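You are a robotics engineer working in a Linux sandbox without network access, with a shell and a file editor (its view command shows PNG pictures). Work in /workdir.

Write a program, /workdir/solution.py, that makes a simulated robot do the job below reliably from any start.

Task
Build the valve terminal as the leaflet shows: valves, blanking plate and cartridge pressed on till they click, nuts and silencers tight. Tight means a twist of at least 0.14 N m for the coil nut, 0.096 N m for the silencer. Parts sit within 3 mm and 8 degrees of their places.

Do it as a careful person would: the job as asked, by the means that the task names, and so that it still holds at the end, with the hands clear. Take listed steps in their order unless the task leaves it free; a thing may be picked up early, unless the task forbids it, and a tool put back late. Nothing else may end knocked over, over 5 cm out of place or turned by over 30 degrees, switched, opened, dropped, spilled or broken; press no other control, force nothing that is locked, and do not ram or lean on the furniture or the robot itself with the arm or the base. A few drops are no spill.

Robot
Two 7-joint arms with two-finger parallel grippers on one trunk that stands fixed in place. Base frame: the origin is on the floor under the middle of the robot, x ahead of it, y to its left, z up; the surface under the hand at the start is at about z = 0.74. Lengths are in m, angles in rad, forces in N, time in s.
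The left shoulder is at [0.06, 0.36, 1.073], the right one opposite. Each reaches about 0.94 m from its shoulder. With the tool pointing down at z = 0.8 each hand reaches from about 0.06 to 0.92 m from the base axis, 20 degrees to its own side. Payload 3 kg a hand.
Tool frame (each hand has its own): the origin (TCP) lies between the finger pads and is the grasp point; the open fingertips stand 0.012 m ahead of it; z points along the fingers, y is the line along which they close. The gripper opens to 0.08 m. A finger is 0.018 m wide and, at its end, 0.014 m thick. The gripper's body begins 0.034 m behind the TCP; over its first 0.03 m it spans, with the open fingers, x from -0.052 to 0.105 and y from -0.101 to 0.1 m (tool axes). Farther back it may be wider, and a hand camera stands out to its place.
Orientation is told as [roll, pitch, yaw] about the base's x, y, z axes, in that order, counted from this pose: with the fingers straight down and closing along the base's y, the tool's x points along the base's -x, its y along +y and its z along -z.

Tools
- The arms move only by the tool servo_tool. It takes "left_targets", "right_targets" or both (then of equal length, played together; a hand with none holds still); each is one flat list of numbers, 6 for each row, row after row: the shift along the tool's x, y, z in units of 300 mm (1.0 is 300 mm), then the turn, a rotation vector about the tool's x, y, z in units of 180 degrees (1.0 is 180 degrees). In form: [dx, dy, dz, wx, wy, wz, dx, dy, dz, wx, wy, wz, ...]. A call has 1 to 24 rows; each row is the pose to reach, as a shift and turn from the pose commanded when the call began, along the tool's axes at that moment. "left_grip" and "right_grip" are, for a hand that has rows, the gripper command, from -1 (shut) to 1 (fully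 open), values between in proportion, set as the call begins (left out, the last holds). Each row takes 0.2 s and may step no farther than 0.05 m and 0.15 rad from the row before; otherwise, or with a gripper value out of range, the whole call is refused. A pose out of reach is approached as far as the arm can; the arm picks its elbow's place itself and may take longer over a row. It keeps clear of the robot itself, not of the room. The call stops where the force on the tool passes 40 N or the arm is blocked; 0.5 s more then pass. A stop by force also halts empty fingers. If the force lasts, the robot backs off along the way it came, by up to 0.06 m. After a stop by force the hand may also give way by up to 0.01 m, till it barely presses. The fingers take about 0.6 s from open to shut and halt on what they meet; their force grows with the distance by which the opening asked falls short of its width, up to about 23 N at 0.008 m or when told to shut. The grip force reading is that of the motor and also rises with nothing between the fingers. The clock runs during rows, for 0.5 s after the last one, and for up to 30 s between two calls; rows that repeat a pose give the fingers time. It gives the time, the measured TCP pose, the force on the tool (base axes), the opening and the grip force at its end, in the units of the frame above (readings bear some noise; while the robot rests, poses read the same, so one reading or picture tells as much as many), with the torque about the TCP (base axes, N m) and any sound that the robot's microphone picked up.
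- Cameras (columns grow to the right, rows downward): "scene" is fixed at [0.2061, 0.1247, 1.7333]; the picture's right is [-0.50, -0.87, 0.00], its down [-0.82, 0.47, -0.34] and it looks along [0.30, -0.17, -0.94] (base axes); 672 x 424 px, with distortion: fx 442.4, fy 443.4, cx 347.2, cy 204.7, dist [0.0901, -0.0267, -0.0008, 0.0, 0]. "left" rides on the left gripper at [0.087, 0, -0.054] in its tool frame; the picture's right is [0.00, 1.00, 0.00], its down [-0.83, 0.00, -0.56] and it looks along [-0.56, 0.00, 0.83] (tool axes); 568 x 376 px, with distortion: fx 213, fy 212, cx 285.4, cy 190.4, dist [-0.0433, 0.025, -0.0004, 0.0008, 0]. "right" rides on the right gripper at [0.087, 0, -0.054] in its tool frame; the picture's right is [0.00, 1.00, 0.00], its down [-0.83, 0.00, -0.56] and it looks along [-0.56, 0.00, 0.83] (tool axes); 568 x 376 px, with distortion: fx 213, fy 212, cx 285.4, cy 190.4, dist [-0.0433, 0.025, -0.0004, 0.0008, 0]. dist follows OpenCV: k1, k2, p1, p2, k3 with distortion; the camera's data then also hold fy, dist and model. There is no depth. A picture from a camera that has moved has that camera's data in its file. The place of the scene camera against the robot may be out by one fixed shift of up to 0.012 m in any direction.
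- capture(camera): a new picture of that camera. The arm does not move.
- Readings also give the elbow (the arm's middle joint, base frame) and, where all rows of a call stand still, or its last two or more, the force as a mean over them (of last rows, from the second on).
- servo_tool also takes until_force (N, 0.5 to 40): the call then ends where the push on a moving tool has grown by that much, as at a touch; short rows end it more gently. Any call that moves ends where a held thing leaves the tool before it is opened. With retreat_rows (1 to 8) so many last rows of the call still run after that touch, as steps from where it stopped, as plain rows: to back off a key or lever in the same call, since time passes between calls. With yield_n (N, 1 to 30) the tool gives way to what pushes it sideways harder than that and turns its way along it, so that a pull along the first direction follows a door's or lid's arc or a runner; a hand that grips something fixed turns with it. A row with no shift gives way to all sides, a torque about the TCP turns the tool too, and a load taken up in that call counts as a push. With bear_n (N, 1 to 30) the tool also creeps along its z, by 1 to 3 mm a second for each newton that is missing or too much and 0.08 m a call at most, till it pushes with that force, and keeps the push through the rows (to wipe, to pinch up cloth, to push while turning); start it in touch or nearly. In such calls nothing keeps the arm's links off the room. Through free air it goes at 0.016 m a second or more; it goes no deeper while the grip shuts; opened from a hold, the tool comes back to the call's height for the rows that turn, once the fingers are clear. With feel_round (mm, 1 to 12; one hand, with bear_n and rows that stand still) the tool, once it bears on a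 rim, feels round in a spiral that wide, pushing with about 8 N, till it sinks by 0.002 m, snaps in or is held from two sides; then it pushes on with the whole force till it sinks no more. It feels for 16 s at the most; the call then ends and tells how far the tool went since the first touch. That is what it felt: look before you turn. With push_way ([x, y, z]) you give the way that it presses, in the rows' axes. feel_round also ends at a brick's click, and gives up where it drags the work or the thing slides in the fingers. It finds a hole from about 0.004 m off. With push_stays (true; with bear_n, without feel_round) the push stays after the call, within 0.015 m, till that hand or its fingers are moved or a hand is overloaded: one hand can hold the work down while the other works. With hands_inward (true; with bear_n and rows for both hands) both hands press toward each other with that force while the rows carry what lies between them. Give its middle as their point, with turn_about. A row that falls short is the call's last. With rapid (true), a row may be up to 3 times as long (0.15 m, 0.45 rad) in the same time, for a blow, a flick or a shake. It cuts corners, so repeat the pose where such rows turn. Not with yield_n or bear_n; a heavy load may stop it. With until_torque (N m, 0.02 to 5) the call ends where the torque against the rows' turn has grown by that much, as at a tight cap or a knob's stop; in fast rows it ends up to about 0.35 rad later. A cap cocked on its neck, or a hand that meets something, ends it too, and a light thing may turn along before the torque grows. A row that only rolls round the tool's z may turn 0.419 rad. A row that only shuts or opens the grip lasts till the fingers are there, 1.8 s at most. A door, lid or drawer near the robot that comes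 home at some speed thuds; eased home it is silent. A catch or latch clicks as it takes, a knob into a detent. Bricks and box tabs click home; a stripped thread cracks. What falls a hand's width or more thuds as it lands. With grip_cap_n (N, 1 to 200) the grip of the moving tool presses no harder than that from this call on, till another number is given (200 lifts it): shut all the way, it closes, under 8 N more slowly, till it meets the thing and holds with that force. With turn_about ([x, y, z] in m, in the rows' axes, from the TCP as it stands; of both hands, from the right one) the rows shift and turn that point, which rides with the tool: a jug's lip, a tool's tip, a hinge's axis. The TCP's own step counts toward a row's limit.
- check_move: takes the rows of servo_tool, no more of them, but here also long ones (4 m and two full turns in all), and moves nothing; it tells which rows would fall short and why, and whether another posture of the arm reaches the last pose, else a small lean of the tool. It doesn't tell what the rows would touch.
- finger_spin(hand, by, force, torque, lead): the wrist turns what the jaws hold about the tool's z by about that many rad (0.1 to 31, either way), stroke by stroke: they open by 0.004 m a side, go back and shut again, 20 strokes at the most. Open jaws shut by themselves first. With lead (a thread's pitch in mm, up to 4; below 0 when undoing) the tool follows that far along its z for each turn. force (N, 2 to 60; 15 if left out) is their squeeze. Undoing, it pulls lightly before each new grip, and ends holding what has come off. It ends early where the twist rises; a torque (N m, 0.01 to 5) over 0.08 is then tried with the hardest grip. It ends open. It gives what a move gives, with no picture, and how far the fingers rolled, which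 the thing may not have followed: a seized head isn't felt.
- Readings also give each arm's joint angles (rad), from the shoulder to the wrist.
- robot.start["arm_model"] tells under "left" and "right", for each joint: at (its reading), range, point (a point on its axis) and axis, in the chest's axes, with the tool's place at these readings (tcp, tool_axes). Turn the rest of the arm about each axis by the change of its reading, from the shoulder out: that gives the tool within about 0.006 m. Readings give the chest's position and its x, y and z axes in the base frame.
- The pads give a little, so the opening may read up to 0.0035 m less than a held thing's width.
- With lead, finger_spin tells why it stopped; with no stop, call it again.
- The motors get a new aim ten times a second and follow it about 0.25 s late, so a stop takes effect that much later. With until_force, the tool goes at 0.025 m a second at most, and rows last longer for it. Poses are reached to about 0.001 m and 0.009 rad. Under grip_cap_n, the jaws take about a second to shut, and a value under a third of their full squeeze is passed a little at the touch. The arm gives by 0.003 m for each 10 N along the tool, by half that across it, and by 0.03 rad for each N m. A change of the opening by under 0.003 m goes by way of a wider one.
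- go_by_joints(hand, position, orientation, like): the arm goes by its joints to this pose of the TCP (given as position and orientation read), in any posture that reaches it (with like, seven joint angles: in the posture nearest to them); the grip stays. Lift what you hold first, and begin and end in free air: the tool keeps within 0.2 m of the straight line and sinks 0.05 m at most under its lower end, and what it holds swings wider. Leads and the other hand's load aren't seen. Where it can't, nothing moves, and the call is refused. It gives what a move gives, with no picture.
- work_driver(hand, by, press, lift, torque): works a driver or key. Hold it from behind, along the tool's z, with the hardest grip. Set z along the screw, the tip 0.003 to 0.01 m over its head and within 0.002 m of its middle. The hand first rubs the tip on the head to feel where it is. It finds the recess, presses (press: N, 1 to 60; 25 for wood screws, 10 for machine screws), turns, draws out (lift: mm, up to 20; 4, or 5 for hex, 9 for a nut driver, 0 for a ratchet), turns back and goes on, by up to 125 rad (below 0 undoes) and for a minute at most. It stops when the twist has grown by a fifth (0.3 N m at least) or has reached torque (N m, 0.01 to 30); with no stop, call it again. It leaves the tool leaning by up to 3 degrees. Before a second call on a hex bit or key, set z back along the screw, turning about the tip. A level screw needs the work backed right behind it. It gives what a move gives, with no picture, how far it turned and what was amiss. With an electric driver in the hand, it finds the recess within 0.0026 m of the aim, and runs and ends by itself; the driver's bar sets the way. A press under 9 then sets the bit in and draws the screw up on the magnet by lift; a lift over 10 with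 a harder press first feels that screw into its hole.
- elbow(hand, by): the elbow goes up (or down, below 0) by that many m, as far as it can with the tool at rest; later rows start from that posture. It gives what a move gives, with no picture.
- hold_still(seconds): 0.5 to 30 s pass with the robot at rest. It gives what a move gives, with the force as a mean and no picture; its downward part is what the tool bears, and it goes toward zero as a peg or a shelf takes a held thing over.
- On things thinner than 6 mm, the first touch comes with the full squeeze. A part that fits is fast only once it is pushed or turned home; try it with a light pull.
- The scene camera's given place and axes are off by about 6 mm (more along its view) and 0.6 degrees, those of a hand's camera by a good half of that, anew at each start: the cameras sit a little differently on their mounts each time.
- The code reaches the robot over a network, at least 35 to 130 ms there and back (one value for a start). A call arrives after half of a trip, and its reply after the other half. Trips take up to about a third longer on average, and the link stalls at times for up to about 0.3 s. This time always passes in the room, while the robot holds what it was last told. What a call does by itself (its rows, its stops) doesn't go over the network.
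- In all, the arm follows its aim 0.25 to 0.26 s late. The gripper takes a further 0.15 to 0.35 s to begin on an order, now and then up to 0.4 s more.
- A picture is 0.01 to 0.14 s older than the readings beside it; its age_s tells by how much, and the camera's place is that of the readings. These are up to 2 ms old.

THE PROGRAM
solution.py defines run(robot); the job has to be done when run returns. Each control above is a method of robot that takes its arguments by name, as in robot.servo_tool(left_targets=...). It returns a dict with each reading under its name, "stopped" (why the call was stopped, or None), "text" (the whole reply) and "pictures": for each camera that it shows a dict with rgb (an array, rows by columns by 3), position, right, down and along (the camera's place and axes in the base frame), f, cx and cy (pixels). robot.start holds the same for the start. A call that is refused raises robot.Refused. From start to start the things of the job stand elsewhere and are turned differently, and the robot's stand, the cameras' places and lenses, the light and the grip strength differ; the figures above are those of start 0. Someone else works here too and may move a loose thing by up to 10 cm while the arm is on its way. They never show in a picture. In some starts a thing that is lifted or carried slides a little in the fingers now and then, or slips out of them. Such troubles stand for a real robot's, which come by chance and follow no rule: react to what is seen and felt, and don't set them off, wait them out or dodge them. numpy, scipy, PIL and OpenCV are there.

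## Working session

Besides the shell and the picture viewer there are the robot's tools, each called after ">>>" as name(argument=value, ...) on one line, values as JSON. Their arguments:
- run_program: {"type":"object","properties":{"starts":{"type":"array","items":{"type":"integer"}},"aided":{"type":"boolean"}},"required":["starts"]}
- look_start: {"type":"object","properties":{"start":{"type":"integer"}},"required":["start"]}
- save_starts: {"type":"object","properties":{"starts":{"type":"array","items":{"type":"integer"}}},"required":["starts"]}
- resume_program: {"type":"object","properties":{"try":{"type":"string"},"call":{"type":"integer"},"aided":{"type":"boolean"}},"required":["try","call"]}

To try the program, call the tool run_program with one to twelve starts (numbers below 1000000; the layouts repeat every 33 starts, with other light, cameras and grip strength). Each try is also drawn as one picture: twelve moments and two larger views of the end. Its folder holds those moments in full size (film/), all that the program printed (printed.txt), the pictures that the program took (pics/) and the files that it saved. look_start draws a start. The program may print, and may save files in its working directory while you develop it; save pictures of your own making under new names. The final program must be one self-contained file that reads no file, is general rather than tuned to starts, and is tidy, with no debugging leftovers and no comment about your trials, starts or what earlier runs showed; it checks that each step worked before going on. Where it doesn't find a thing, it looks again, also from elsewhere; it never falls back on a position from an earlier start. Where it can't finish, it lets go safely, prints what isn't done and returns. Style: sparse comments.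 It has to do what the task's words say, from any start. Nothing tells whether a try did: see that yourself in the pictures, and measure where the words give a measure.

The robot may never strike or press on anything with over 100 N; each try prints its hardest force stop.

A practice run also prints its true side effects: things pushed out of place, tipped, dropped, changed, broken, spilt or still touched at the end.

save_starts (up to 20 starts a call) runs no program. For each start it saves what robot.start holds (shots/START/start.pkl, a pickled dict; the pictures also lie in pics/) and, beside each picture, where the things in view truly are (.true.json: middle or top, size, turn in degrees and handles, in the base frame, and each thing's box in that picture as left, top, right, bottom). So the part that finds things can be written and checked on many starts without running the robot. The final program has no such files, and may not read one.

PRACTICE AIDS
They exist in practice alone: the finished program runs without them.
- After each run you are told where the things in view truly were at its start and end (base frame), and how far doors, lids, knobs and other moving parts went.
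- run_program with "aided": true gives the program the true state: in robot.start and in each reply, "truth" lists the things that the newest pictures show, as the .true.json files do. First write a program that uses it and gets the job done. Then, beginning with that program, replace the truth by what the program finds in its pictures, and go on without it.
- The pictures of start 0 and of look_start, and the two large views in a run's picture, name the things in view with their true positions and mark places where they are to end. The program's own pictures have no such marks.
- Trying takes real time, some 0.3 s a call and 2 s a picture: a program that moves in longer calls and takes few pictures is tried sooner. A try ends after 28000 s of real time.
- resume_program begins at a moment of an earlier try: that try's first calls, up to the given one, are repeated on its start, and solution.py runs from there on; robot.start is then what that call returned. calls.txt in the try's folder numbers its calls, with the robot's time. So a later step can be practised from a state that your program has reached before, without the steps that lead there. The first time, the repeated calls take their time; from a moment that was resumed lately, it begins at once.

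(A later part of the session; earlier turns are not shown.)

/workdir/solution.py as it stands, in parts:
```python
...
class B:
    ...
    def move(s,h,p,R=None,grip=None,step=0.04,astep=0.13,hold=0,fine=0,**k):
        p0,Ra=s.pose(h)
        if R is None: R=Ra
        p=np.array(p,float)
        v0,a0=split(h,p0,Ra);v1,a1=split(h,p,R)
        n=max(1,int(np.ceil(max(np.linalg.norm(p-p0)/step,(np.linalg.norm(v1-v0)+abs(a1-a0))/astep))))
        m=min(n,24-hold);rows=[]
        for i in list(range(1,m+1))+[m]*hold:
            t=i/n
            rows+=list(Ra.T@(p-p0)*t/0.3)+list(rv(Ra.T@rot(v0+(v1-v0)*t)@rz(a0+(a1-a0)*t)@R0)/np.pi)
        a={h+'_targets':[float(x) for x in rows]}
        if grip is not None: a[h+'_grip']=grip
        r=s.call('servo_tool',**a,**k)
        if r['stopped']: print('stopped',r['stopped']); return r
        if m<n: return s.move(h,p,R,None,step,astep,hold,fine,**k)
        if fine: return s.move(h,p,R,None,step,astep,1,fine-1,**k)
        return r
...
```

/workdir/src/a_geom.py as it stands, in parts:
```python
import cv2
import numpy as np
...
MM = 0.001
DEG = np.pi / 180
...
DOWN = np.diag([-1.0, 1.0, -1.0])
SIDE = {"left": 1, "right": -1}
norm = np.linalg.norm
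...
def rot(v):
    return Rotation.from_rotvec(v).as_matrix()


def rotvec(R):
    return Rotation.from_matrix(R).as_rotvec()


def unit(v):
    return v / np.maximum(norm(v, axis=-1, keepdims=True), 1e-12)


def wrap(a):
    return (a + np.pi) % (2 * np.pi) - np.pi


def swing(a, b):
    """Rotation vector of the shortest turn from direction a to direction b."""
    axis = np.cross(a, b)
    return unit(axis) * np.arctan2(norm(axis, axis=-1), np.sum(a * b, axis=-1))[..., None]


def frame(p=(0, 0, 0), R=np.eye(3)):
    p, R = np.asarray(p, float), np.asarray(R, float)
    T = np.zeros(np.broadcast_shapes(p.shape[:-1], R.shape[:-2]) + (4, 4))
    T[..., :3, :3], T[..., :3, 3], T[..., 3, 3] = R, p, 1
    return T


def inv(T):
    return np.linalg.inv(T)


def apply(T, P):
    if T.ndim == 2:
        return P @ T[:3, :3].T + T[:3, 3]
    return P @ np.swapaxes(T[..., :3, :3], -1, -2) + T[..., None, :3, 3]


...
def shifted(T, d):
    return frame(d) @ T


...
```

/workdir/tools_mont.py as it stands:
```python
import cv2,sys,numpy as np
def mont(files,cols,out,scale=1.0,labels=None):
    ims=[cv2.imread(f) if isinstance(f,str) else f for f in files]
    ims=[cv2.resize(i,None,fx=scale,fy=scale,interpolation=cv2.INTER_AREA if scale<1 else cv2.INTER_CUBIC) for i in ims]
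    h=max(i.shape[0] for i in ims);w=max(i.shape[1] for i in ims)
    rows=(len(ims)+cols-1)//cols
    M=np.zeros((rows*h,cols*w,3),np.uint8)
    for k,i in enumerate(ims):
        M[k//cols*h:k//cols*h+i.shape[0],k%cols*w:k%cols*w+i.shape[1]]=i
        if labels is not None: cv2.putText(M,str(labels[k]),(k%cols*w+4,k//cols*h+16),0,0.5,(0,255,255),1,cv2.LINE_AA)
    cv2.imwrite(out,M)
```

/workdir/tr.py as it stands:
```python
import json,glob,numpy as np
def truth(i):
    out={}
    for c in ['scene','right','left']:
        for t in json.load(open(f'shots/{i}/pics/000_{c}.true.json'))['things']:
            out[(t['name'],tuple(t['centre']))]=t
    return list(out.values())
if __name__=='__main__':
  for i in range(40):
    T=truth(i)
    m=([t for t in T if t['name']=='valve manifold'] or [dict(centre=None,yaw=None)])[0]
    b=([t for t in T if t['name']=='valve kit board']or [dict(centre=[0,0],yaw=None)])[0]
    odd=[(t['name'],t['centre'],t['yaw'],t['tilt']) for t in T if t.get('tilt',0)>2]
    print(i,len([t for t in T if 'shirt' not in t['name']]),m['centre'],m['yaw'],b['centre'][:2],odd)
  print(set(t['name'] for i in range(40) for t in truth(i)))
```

```bash
cd /workdir; python - <<'EOF'
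import pickle,numpy as np,pprint
s=pickle.load(open('shots/0/start.pkl','rb'))
print([k for k in s]); pprint.pprint(s['arm_model']['right'],width=170)
print({k:v for k,v in s['pictures']['left'].items() if k!='rgb'})
from tr import truth
M=pickle.load(open('dev/man.pkl','rb'))
for i in range(33):
    s=pickle.load(open(f'shots/{i}/start.pkl','rb'))
    print(i,np.round(M[i],3),s['left_position'],s['right_position'],s['left_orientation'],s['chest position'])
from tools_mont import mont
mont([f'shots/{i}/pics/000_scene.png' for i in (2,5,8,11,14,20)],3,'tmp/m.png',0.9)
EOF
```

```text
['stopped', 'text', 'time_s', 'left_position', 'left_orientation', 'left_wrist_force', 'left_ft_torque', 'left_width', 'left_finger_force', 'left_joint angles', 'left_elbow', 'right_position', 'right_orientation', 'right_wrist_force', 'right_ft_torque', 'right_width', 'right_finger_force', 'right_joint angles', 'right_elbow', 'chest position', 'chest axes', 'pictures', 'arm_model']
{'at': [0.318, 0.06754, 0.08308, 1.9888, -0.00628, 1.08542, 0.40335],
 'axis': [[0.0, 0.0, 1.0],
          [-0.3127, 0.9499, 0.0],
          [0.0641, 0.0211, 0.9977],
          [-0.3903, 0.9207, 0.0056],
          [0.8134, 0.3476, -0.4665],
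          [-0.393, 0.9195, 0.0],
          [0.0, 0.0, -1.0]],
 'point': [[0.06, -0.36, 0.0],
           [0.06, -0.36, 0.0],
           [0.0803, -0.3533, 0.3153],
           [0.156, -0.3212, 0.3097],
           [0.504, -0.1731, 0.2036],
           [0.504, -0.1731, 0.2036],
           [0.5849, -0.1385, 0.0966]],
 'range': [[-2.86234, 2.86234], [-1.72788, 1.72788], [-2.86234, 2.86234], [0.10472, 3.03687], [-2.86234, 2.86234], [-0.57596, 3.12414], [-3.64774, 2.07694]],
 'slides': [False, False, False, False, False, False, False],
 'tcp': [0.5849, -0.1385, -0.0034],
 'tool_axes': [[-1.0, -0.0005, 0.0], [-0.0005, 1.0, 0.0], [0.0, 0.0, -1.0]]}
{'position': array([0.4354, 0.2636, 1.103 ]), 'right': array([-1.e-04,  1.e+00, -2.e-04]), 'down': array([8.270e-01, 1.000e-04, 5.622e-01]), 'along': array([ 5.622e-01, -2.000e-04, -8.270e-01]), 'f': 213.0, 'cx': 285.4, 'cy': 190.4, 'fy': 212.0, 'dist': array([-0.0433,  0.025 , -0.0004,  0.0008,  0.    ]), 'model': 'radial', 'age_s': 0.048}
0 [0.641 0.01  0.77 ] [0.5223, 0.2645, 1.0495] [0.5848, -0.1382, 1.0696] [0.0, 0.0, 0.0] [-0.0001, 0.0, 1.0731]
1 [0.741 0.01  0.77 ] [0.5248, 0.3043, 1.0942] [0.5993, -0.1557, 1.0455] [0.0, 0.0, 0.0] [-0.0001, 0.0001, 1.073]
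2 [ 0.541 -0.09   0.77 ] [0.599, 0.2778, 1.0211] [0.4781, -0.2256, 1.0829] [0.0, 0.0, 0.0] [0.0, -0.0001, 1.073]
3 [ 0.691 -0.04   0.77 ] [0.5819, 0.2696, 1.0748] [0.6641, -0.214, 1.0587] [0.0, 0.0, 0.0] [-0.0001, 0.0001, 1.0729]
4 [ 0.491 -0.04   0.77 ] [0.4999, 0.1288, 1.0988] [0.5469, -0.288, 1.0711] [0.0, 0.0, 0.0] [-0.0, -0.0, 1.0732]
5 [ 0.741 -0.09   0.77 ] [0.5183, 0.1263, 1.033] [0.4867, -0.2867, 1.0799] [0.0, 0.0, 0.0] [0.0002, 0.0002, 1.0731]
6 [0.691 0.01  0.77 ] [0.5139, 0.2737, 1.0776] [0.6192, -0.2526, 1.0164] [0.0, 0.0, 0.0] [0.0, 0.0, 1.0731]
7 [ 0.591 -0.09   0.77 ] [0.5014, 0.1199, 1.0324] [0.4662, -0.3194, 1.0642] [0.0, 0.0, 0.0] [-0.0001, -0.0, 1.073]
8 [0.791 0.01  0.77 ] [0.626, 0.2023, 1.1049] [0.5813, -0.3054, 1.0467] [0.0, 0.0, 0.0] [-0.0001, 0.0001, 1.0729]
9 [0.741 0.01  0.77 ] [0.5564, 0.3805, 1.0924] [0.5211, -0.0937, 1.0222] [0.0, 0.0, 0.0] [-0.0001, 0.0, 1.073]
10 [0.641 0.06  0.77 ] [0.4789, 0.3115, 1.1011] [0.5665, -0.1642, 1.044] [0.0, 0.0, 0.0] [-0.0001, 0.0, 1.0729]
11 [ 0.691 -0.14   0.77 ] [0.5735, 0.1355, 1.1068] [0.4451, -0.3284, 1.0243] [0.0, 0.0, 0.0] [0.0, -0.0, 1.0731]
12 [0.641 0.01  0.77 ] [0.5653, 0.3598, 0.999] [0.5149, -0.1364, 1.0179] [0.0, 0.0, 0.0] [-0.0, -0.0001, 1.073]
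13 [0.641 0.01  0.77 ] [0.4788, 0.2918, 1.0866] [0.5843, -0.2108, 1.0227] [0.0, 0.0, 0.0] [0.0, 0.0, 1.073]
14 [0.691 0.06  0.77 ] [0.4577, 0.3245, 1.0096] [0.553, -0.1102, 1.0672] [0.0, 0.0, 0.0] [-0.0, -0.0002, 1.0732]
15 [ 0.591 -0.09   0.77 ] [0.5516, 0.1156, 1.0889] [0.459, -0.2305, 1.0163] [0.0, 0.0, 0.0] [-0.0001, -0.0, 1.0731]
16 [ 0.641 -0.14   0.77 ] [0.406, 0.0618, 1.0955] [0.4621, -0.3306, 1.0845] [0.0, 0.0, 0.0] [-0.0, -0.0002, 1.0731]
17 [ 0.591 -0.09   0.769] [0.4958, 0.1488, 1.0058] [0.527, -0.3411, 1.0073] [0.0, 0.0, 0.0] [0.0, -0.0002, 1.0731]
18 [ 0.691 -0.09   0.77 ] [0.6261, 0.2765, 1.0722] [0.4849, -0.2743, 1.0854] [0.0, 0.0, 0.0] [-0.0001, 0.0001, 1.0731]
19 [ 0.741 -0.14   0.77 ] [0.5232, 0.1235, 1.0527] [0.5306, -0.329, 1.034] [0.0, 0.0, 0.0] [-0.0, -0.0001, 1.0731]
20 [ 0.691 -0.09   0.77 ] [0.4632, 0.2314, 1.0883] [0.5764, -0.2658, 1.002] [0.0, 0.0, 0.0] [-0.0, 0.0002, 1.073]
21 [0.741 0.01  0.769] [0.4901, 0.2744, 1.0099] [0.5541, -0.2481, 1.0395] [0.0, 0.0, 0.0] [-0.0, -0.0, 1.0731]
22 [ 0.641 -0.09   0.77 ] [0.5566, 0.2442, 1.0589] [0.5673, -0.2266, 1.0721] [0.0, 0.0, 0.0] [0.0001, 0.0, 1.0731]
23 [ 0.641 -0.04   0.77 ] [0.5585, 0.1931, 1.1016] [0.5853, -0.181, 1.0455] [0.0, 0.0, 0.0] [-0.0, 0.0001, 1.0729]
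24 [ 0.691 -0.09   0.77 ] [0.4807, 0.0662, 1.0449] [0.4477, -0.3402, 1.0713] [0.0, 0.0, 0.0] [-0.0, 0.0001, 1.073]
25 [0.691 0.01  0.77 ] [0.5652, 0.3645, 1.0412] [0.617, -0.152, 1.0374] [0.0, 0.0, 0.0] [-0.0001, 0.0001, 1.073]
26 [ 0.691 -0.04   0.77 ] [0.5093, 0.2859, 1.0757] [0.6726, -0.1865, 1.0421] [0.0, 0.0, 0.0] [-0.0002, 0.0001, 1.0729]
27 [ 0.591 -0.09   0.77 ] [0.5744, 0.1231, 1.0415] [0.5, -0.2622, 1.0144] [0.0, 0.0, 0.0] [-0.0002, 0.0001, 1.073]
28 [0.641 0.01  0.77 ] [0.5608, 0.2505, 1.0495] [0.5982, -0.1336, 1.1043] [0.0, 0.0, 0.0] [-0.0001, -0.0, 1.0731]
29 [ 0.591 -0.04   0.77 ] [0.5348, 0.2494, 1.078] [0.6408, -0.2477, 1.0788] [0.0, 0.0, 0.0] [0.0, -0.0, 1.0731]
30 [0.741 0.01  0.77 ] [0.6162, 0.3043, 1.019] [0.4951, -0.2106, 1.0937] [0.0, 0.0, 0.0] [-0.0, -0.0001, 1.0731]
31 [0.691 0.01  0.77 ] [0.6062, 0.2413, 1.0458] [0.6038, -0.1775, 1.0016] [0.0, 0.0, 0.0] [-0.0002, 0.0, 1.0731]
32 [ 0.591 -0.14   0.77 ] [0.5707, 0.1231, 1.103] [0.4643, -0.2948, 1.0648] [0.0, 0.0, 0.0] [0.0, -0.0001, 1.073]
```

View /workdir/tmp/m.png

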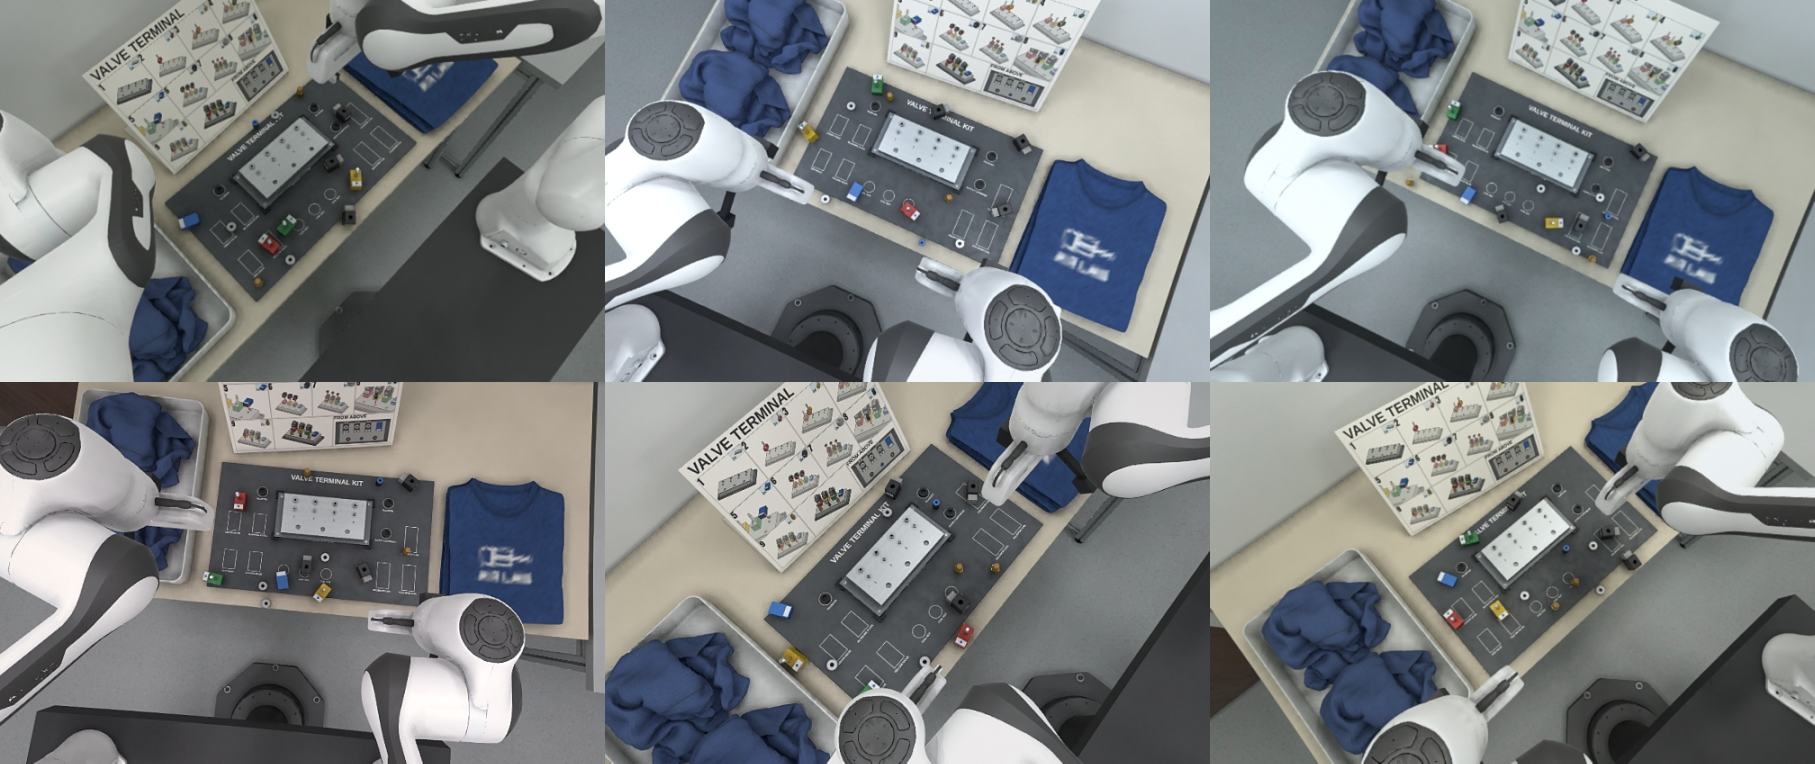

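```bash
cd /workdir; cat > src/c_arm.py <<'EOF'


# ---------------------------------------------------------------- arms

def attitude(yaw, pitch=0.0):
    """Tool axes, fingers down; a positive pitch swings the fingers away from the hand camera."""
    yaw, pitch = np.broadcast_arrays(np.asarray(yaw, float), np.asarray(pitch, float))
    return rot(yaw[..., None] * Z) @ rot(-pitch[..., None] * Y) @ DOWN


class Rig:
    """The link to the robot. Poses are kept in the frame of the kit board."""

    def __init__(self, robot):
        self.robot, self.readings, self.sounds = robot, dict(robot.start), []
        self.board = np.eye(4)
        self.arms = {name: Arm(self, name) for name in SIDE}

    def call(self, control, **arguments):
        reply = getattr(self.robot, control)(**arguments)
        self.readings.update(reply)
        for line in reply["text"].splitlines():
            if line.startswith("heard"):
                self.sounds += re.findall(r"snap|click|pop|crack|thud", line)
        return reply


class Arm:
    def __init__(self, rig, name):
        self.rig, self.name, self.side = rig, name, SIDE[name]
        start = rig.robot.start
        model = start["arm_model"][name]
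        chest = frame(start["chest position"], Rotation.from_matrix(np.transpose(start["chest axes"])).as_matrix())
        self.at, self.range = np.array(model["at"]), np.array(model["range"])
        self.points = apply(chest, np.array(model["point"]))
        self.axes = unit(np.array(model["axis"]) @ chest[:3, :3].T)
        self.tool = chest @ frame(model["tcp"], Rotation.from_matrix(np.transpose(model["tool_axes"])).as_matrix())
        self.shoulder = self.points[0]

    def read(self, what):
        return np.array(self.rig.readings[f"{self.name}_{what}"], float)

    @property
    def pose(self):
        R = Rotation.from_euler("xyz", self.read("orientation")).as_matrix() @ DOWN
        return inv(self.rig.board) @ frame(self.read("position"), R)

    @property
    def width(self):
        return float(self.read("width"))

    def chain(self, q):
        """Joint points, joint axes and the tool's pose, in the base frame."""
        T = np.tile(np.eye(4), (len(q), 1, 1))
        points, axes = np.zeros((2, len(q), 7, 3))
        for i, (p, a) in enumerate(zip(self.points, self.axes)):
            points[:, i], axes[:, i] = T[:, :3, :3] @ p + T[:, :3, 3], T[:, :3, :3] @ a
            R = rot((q[:, i] - self.at[i])[:, None] * a)
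            T = T @ frame(p - R @ p, R)
        return points, axes, T @ self.tool

    def polar(self, T):
        """Radius and bearing from the shoulder, height, lean and wrist roll of poses in the base frame."""
        d = T[..., :3, 3] - self.shoulder
        bearing = np.arctan2(d[..., 1], d[..., 0])
        lean = swing(-Z, T[..., :3, 2])
        level = rot(-lean) @ T[..., :3, :3] @ DOWN
        middle = self.range[6].mean()
        roll = middle + wrap(bearing - np.arctan2(level[..., 1, 0], level[..., 0, 0]) - middle)
        return np.stack([norm(d[..., :2], axis=-1), bearing, d[..., 2], lean[..., 0], lean[..., 1], roll], -1)

    def from_polar(self, c):
        radius, bearing, height, roll = c[:, 0], c[:, 1], c[:, 2], c[:, 5]
        p = self.shoulder + np.c_[radius * np.cos(bearing), radius * np.sin(bearing), height]
        return frame(p, rot(np.c_[c[:, 3:5], 0 * roll]) @ attitude(bearing - roll))

    def solve(self, poses):
        """Elbow-up postures for tool poses, and which of them are reached well inside the joint ranges."""
        goal = self.rig.board @ poses
        c = self.polar(goal)
        q = np.tile([0.0, 0.3, 0.0, 1.9, 0.0, 0.95, 0.0], (len(goal), 1))
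        q[:, 0], q[:, 6] = c[:, 1], c[:, 5]
        low, high = self.range[:, 0] + 0.15, self.range[:, 1] - 0.15
        low[3] = 0.75
        for _ in range(14):
            points, axes, T = self.chain(q)
            turn = rotvec(goal[:, :3, :3] @ np.swapaxes(T[:, :3, :3], 1, 2))
            miss = np.c_[goal[:, :3, 3] - T[:, :3, 3], 0.2 * turn]
            J = np.concatenate([np.cross(axes, T[:, None, :3, 3] - points), 0.2 * axes], 2)
            J[:, 2] = 0
            step = (J @ np.linalg.solve(np.swapaxes(J, 1, 2) @ J + 1e-4 * np.eye(6), miss[..., None]))[..., 0]
            q = np.clip(q + step / np.maximum(1, np.abs(step).max(1, keepdims=True) / 0.5), low, high)
        return q, norm(miss, axis=1) < 0.5 * MM

    def path(self, start, goal, step=0.04, turn=0.13):
        """Poses from start to goal that swing round the shoulder and keep the wrist off its stops."""
        a, b = self.polar(self.rig.board @ np.array([start, goal]))
        d = b - a
        length = norm([d[0], d[1] * max(a[0], b[0]), d[2]])
        n = max(1, int(np.ceil(max(length / step, (norm(d[3:5]) + abs(d[1] - d[5])) / turn))))
        return inv(self.rig.board) @ self.from_polar(a + d * (np.arange(1, n + 1) / n)[:, None])

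    def play(self, poses, opening=None, **options):
        """Runs through the poses, counted from the measured one; returns the last reply."""
        poses, origin = list(poses), self.pose
        if opening is not None:
            options[f"{self.name}_grip"] = float(np.clip(opening / 0.04 - 1, -1, 1))
        while True:
            steps, poses = inv(origin) @ np.array(poses[:24]), poses[24:]
            rows = np.c_[steps[:, :3, 3] / 0.3, rotvec(steps[:, :3, :3]) / np.pi]
            reply = self.rig.call("servo_tool", **{f"{self.name}_targets": rows.ravel().tolist()}, **options)
            if reply["stopped"] or not poses:
                return reply
            origin = origin @ steps[-1]

    def miss(self, goal):
        d = inv(self.pose) @ goal
        return norm(d[:3, 3]), norm(rotvec(d[:3, :3]))

    def gaze(self, target, distance, yaw, slant):
        """The tool pose from which the hand camera sees target, slant off the vertical."""
        R = attitude(yaw, slant - 20 * DEG)
        sight = R @ np.array([-np.sin(20 * DEG), 0, np.cos(20 * DEG)])
        return frame(target - distance * sight - R @ CAMERA_AT, R)
EOF
sed -i 's/^import cv2$/import re\n\nimport cv2/' src/a_geom.py
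cat > dev/collect.py <<'EOF'

CAMERA_AT = np.array([0.087, 0, -0.054])
import pickle
def run(robot):
    rig=Rig(robot);log=[];out=open('exp.txt','w')
    def P(*a): print(*a,file=out,flush=True)
    np.set_printoptions(precision=3,suppress=True,linewidth=200)
    things={}
    def note(r):
        for t in r.get('truth',[]): things[(t['name'],tuple(np.round(t['centre'],2)))]=t
    note(robot.start)
    M=[t for t in things.values() if t['name']=='valve manifold']
    M=M[0]['centre'] if M else np.add([t for t in things.values() if t['name']=='valve kit board'][0]['centre'],[0.035,0,0])
    rig.board=frame([M[0],M[1],0.748])
    rng=np.random.default_rng(int(robot.start['pictures']['scene']['rgb'].astype(int).sum()))
    def go(a,T,tag,opening=None):
        q,ok=a.solve(T[None])
        t0=rig.readings['time_s']
        r=a.play(list(a.path(a.pose,T,0.045,0.28))+[T],opening,rapid=True)
        P(tag,a.name,ok[0],'dt %.1f'%(r['time_s']-t0),'miss',np.array(a.miss(T))*1000,'dq',a.read('joint angles')-q[0],r['stopped'])
    def snap(a,tag,**k):
        r=rig.call('capture',camera=a.name);note(r)
        log.append(dict(tag=tag,cam=a.name,pic=r['pictures'][a.name],truth=r.get('truth'),pose=rig.board@a.pose,width=a.width,**k))
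    def park(a): go(a,frame([0.47-M[0],a.side*0.45,0.40],attitude(0)),'park')
    for name in ('left','right'):
        a=rig.arms[name];s=a.side
        if name=='left': park(rig.arms['right'])
        for yaw,slant in ((90*s,35),(0,5),(-90*s,35),(-170*s,10)):
            c=np.array([[-0.04+dx,s*0.14,0] for dx in (0,0.03,-0.03,0.06,-0.06,0.1)])
            T=np.array([a.gaze(p,0.28,yaw*DEG,slant*DEG) for p in c]);ok=a.solve(T)[1]
            if not ok.any(): P('unreachable',name,yaw);continue
            go(a,T[ok.argmax()],'survey');snap(a,'survey')
        parts=[t for t in things.values() if 'tilt' in t and max(t['size'])<0.08 and (t['centre'][1]-M[1])*s>=0]
        for t in sorted(parts,key=lambda t:t['centre'][0]):
            c=np.array(t['centre'])-rig.board[:3,3]
            T=np.array([frame([c[0],c[1],max(0.085,t['foot_top_z'][1]-0.748+0.04)],attitude(y,p)) for p in (0,0.25,-0.25) for y in rng.uniform(-3.2,3.2,12)])
            cam=apply(T,np.array([[0.105,0,-0.034],[0,0.1,-0.034],[0,-0.1,-0.034]]))
            ok=a.solve(T)[1]&(cam[...,0].max(1)<0.2)&(cam[...,1].max(1)<0.34)
            if ok.any():
                T0=T[ok.argmax()];go(a,shifted(T0,[0,0,0.06]),'over',0.05);go(a,T0,'down');snap(a,'pre',part=t);go(a,shifted(T0,[0,0,0.06]),'up')
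            else: P('unreachable part',t['name'],c)
            if t['tilt']>2:
                T=np.array([a.gaze(c,0.19,y,25*DEG) for y in rng.uniform(0,6.28)+np.array([0,2.1,4.2,1,3.1,5.2])]);ok=a.solve(T)[1]&(T[:,0,3]<0.14)
                for T0 in T[ok][:2]: go(a,T0,'extra',0.08);snap(a,'extra',part=t)
        a.play([a.pose],0.08)
        if name=='left': park(a)
    pickle.dump(dict(log=log,things=list(things.values()),M=M,start=robot.start),open('data.pkl','wb'))
EOF
cat src/a_geom.py src/c_arm.py dev/collect.py > solution.py
python - <<'EOF'
import pickle,numpy as np,time
exec(open('solution.py').read())
class R: pass
r=R();r.start=pickle.load(open('shots/4/start.pkl','rb'))
rig=Rig(r);rig.board=frame([0.491,-0.04,0.748])
np.set_printoptions(precision=3,suppress=True,linewidth=200)
for a in rig.arms.values():
    print(a.solve(a.pose[None]),a.read('joint angles'),a.polar(rig.board@a.pose))
    print(np.abs(a.path(a.pose,a.pose)[0]-a.pose).max())
    s=a.side
    for M in ([0.491,-0.04],[0.791,0.01],[0.641,0.06],[0.741,-0.14]):
        rig.board=frame([*M,0.748])
        print([a.solve(np.array([a.gaze(np.array([-0.04+dx,s*0.14,0]),0.28,yaw*DEG,slant*DEG) for dx in (0,0.03,-0.03,0.06,-0.06,0.1)]))[1].astype(int) for yaw,slant in ((90*s,35),(0,5),(-90*s,35),(-170*s,10))])
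T=frame(np.random.uniform([-.2,-.3,0],[.1,.3,.1],(500,3)),attitude(np.random.uniform(-3,3,500),np.random.uniform(-1,1,500)))
t=time.time();print(a.solve(T)[1].mean(),time.time()-t)
EOF
```

```text
(array([[ 0.484, -0.171,  0.   ,  2.192, -0.   ,  1.121,  0.484]]), array([ True])) [ 0.384 -0.173  0.096  2.192  0.017  1.121  0.471] [ 0.497 -0.484  0.026  0.    -0.    -0.484]
1.6653345369377348e-16
[array([0, 0, 0, 0, 0, 0]), array([1, 1, 1, 1, 1, 1]), array([0, 0, 0, 0, 0, 0]), array([0, 1, 0, 1, 0, 1])]
[array([0, 0, 0, 0, 0, 0]), array([0, 0, 1, 0, 1, 0]), array([0, 0, 0, 0, 0, 0]), array([1, 1, 1, 1, 1, 1])]
[array([0, 0, 0, 0, 0, 0]), array([1, 1, 1, 1, 1, 1]), array([0, 0, 0, 0, 0, 0]), array([1, 1, 1, 1, 1, 1])]
[array([0, 0, 0, 0, 0, 0]), array([0, 0, 0, 0, 1, 0]), array([0, 0, 0, 0, 0, 0]), array([1, 1, 1, 1, 1, 1])]
(array([[ 0.146, -0.163,  0.   ,  2.256, -0.   ,  1.048,  0.148]]), array([ True])) [ 0.065 -0.164  0.079  2.257  0.014  1.049  0.134] [ 0.492  0.147 -0.002  0.    -0.     0.148]
8.413408858487514e-17
[array([0, 0, 0, 0, 0, 0]), array([1, 1, 1, 1, 1, 1]), array([1, 1, 1, 1, 1, 1]), array([1, 1, 1, 1, 0, 1])]
[array([0, 0, 0, 0, 0, 0]), array([0, 0, 0, 0, 1, 0]), array([1, 1, 1, 1, 1, 0]), array([1, 1, 1, 1, 1, 1])]
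[array([0, 0, 0, 0, 0, 0]), array([1, 1, 1, 1, 1, 0]), array([1, 1, 1, 1, 1, 1]), array([1, 1, 1, 1, 1, 1])]
[array([0, 0, 0, 0, 0, 1]), array([1, 1, 1, 0, 1, 0]), array([1, 1, 1, 1, 1, 1]), array([1, 1, 1, 1, 1, 1])]
0.606 0.07662677764892578
```

```bash
cd /workdir; python - <<'EOF'
s=open('src/c_arm.py').read()
s=s.replace("""        self.shoulder = self.points[0]
""","""        self.shoulder, self.sense = self.points[0], np.sign(self.axes[0, 2])
""")
s=s.replace("middle = self.range[6].mean()","middle = self.sense * self.range[6].mean()")
s=s.replace("q[:, 0], q[:, 6] = c[:, 1], c[:, 5]","q[:, 0], q[:, 6] = self.sense * c[:, 1], self.sense * c[:, 5]")
open('src/c_arm.py','w').write(s)
s=open('dev/collect.py').read()
s=s.replace("((90*s,35),(0,5),(-90*s,35),(-170*s,10))","((60*s,35),(-20*s,8),(-100*s,35),(-180*s,10))")
open('dev/collect.py','w').write(s)
EOF
cat src/a_geom.py src/c_arm.py dev/collect.py > solution.py
python - <<'EOF'
import pickle,numpy as np,time
exec(open('solution.py').read())
class R: pass
r=R();r.start=pickle.load(open('shots/4/start.pkl','rb'))
rig=Rig(r);rig.board=frame([0.491,-0.04,0.748])
np.set_printoptions(precision=3,suppress=True,linewidth=200)
for a in rig.arms.values():
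    print(a.axes[:,2],a.range[6],a.solve(a.pose[None]),a.read('joint angles'),a.polar(rig.board@a.pose))
    s=a.side
    for M in ([0.491,-0.04],[0.791,0.01],[0.641,0.06],[0.741,-0.14]):
        rig.board=frame([*M,0.748])
        print([a.solve(np.array([a.gaze(np.array([-0.04+dx,s*0.14,0]),0.28,yaw*DEG,slant*DEG) for dx in (0,0.03,-0.03,0.06,-0.06,0.1)]))[1].astype(int) for yaw,slant in ((60*s,35),(-20*s,8),(-100*s,35),(-180*s,10))])
EOF
```

```text
[-1.     0.    -0.985  0.016  0.434  0.     1.   ] [-3.648  2.077] (array([[ 0.484, -0.171,  0.   ,  2.192, -0.   ,  1.121,  0.484]]), array([ True])) [ 0.384 -0.173  0.096  2.192  0.017  1.121  0.471] [ 0.497 -0.484  0.026  0.    -0.    -0.484]
[array([0, 0, 0, 0, 0, 0]), array([1, 1, 1, 1, 1, 1]), array([1, 1, 1, 1, 1, 1]), array([1, 1, 1, 1, 1, 1])]
[array([1, 1, 1, 1, 1, 1]), array([0, 0, 1, 0, 1, 0]), array([1, 1, 1, 1, 1, 0]), array([1, 1, 1, 1, 1, 1])]
[array([1, 1, 1, 1, 1, 1]), array([1, 1, 1, 1, 1, 1]), array([1, 1, 1, 1, 1, 1]), array([1, 1, 1, 1, 1, 1])]
[array([1, 1, 1, 1, 1, 0]), array([0, 0, 1, 0, 1, 0]), array([1, 1, 1, 1, 1, 0]), array([1, 1, 1, 1, 1, 1])]
[ 1.     0.     0.987 -0.013 -0.499  0.    -1.   ] [-3.648  2.077] (array([[ 0.146, -0.163,  0.   ,  2.256, -0.   ,  1.048,  0.148]]), array([ True])) [ 0.065 -0.164  0.079  2.257  0.014  1.049  0.134] [ 0.492  0.147 -0.002  0.    -0.     0.148]
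[array([0, 0, 0, 1, 0, 1]), array([1, 1, 1, 1, 1, 1]), array([1, 1, 1, 1, 1, 1]), array([1, 1, 1, 1, 0, 1])]
[array([1, 1, 1, 1, 1, 0]), array([0, 0, 1, 0, 1, 0]), array([1, 1, 1, 1, 1, 0]), array([1, 1, 1, 1, 1, 1])]
[array([1, 1, 0, 1, 0, 1]), array([1, 1, 1, 1, 1, 1]), array([1, 1, 1, 1, 1, 1]), array([1, 1, 1, 1, 1, 1])]
[array([1, 1, 1, 1, 1, 1]), array([1, 1, 1, 1, 1, 0]), array([1, 1, 1, 1, 1, 1]), array([1, 1, 1, 1, 1, 1])]
```

```bash
cd /workdir; python - <<'EOF'
s=open('dev/collect.py').read()
s=s.replace("T=np.array([a.gaze(p,0.28,yaw*DEG,slant*DEG) for p in c])","T=np.array([a.gaze(p,0.28,(yaw+dy)*DEG,slant*DEG) for dy in (0,-20*s,20*s) for p in c])")
open('dev/collect.py','w').write(s)
EOF
cat src/a_geom.py src/c_arm.py dev/collect.py > solution.py
```

```text
(no output)
```

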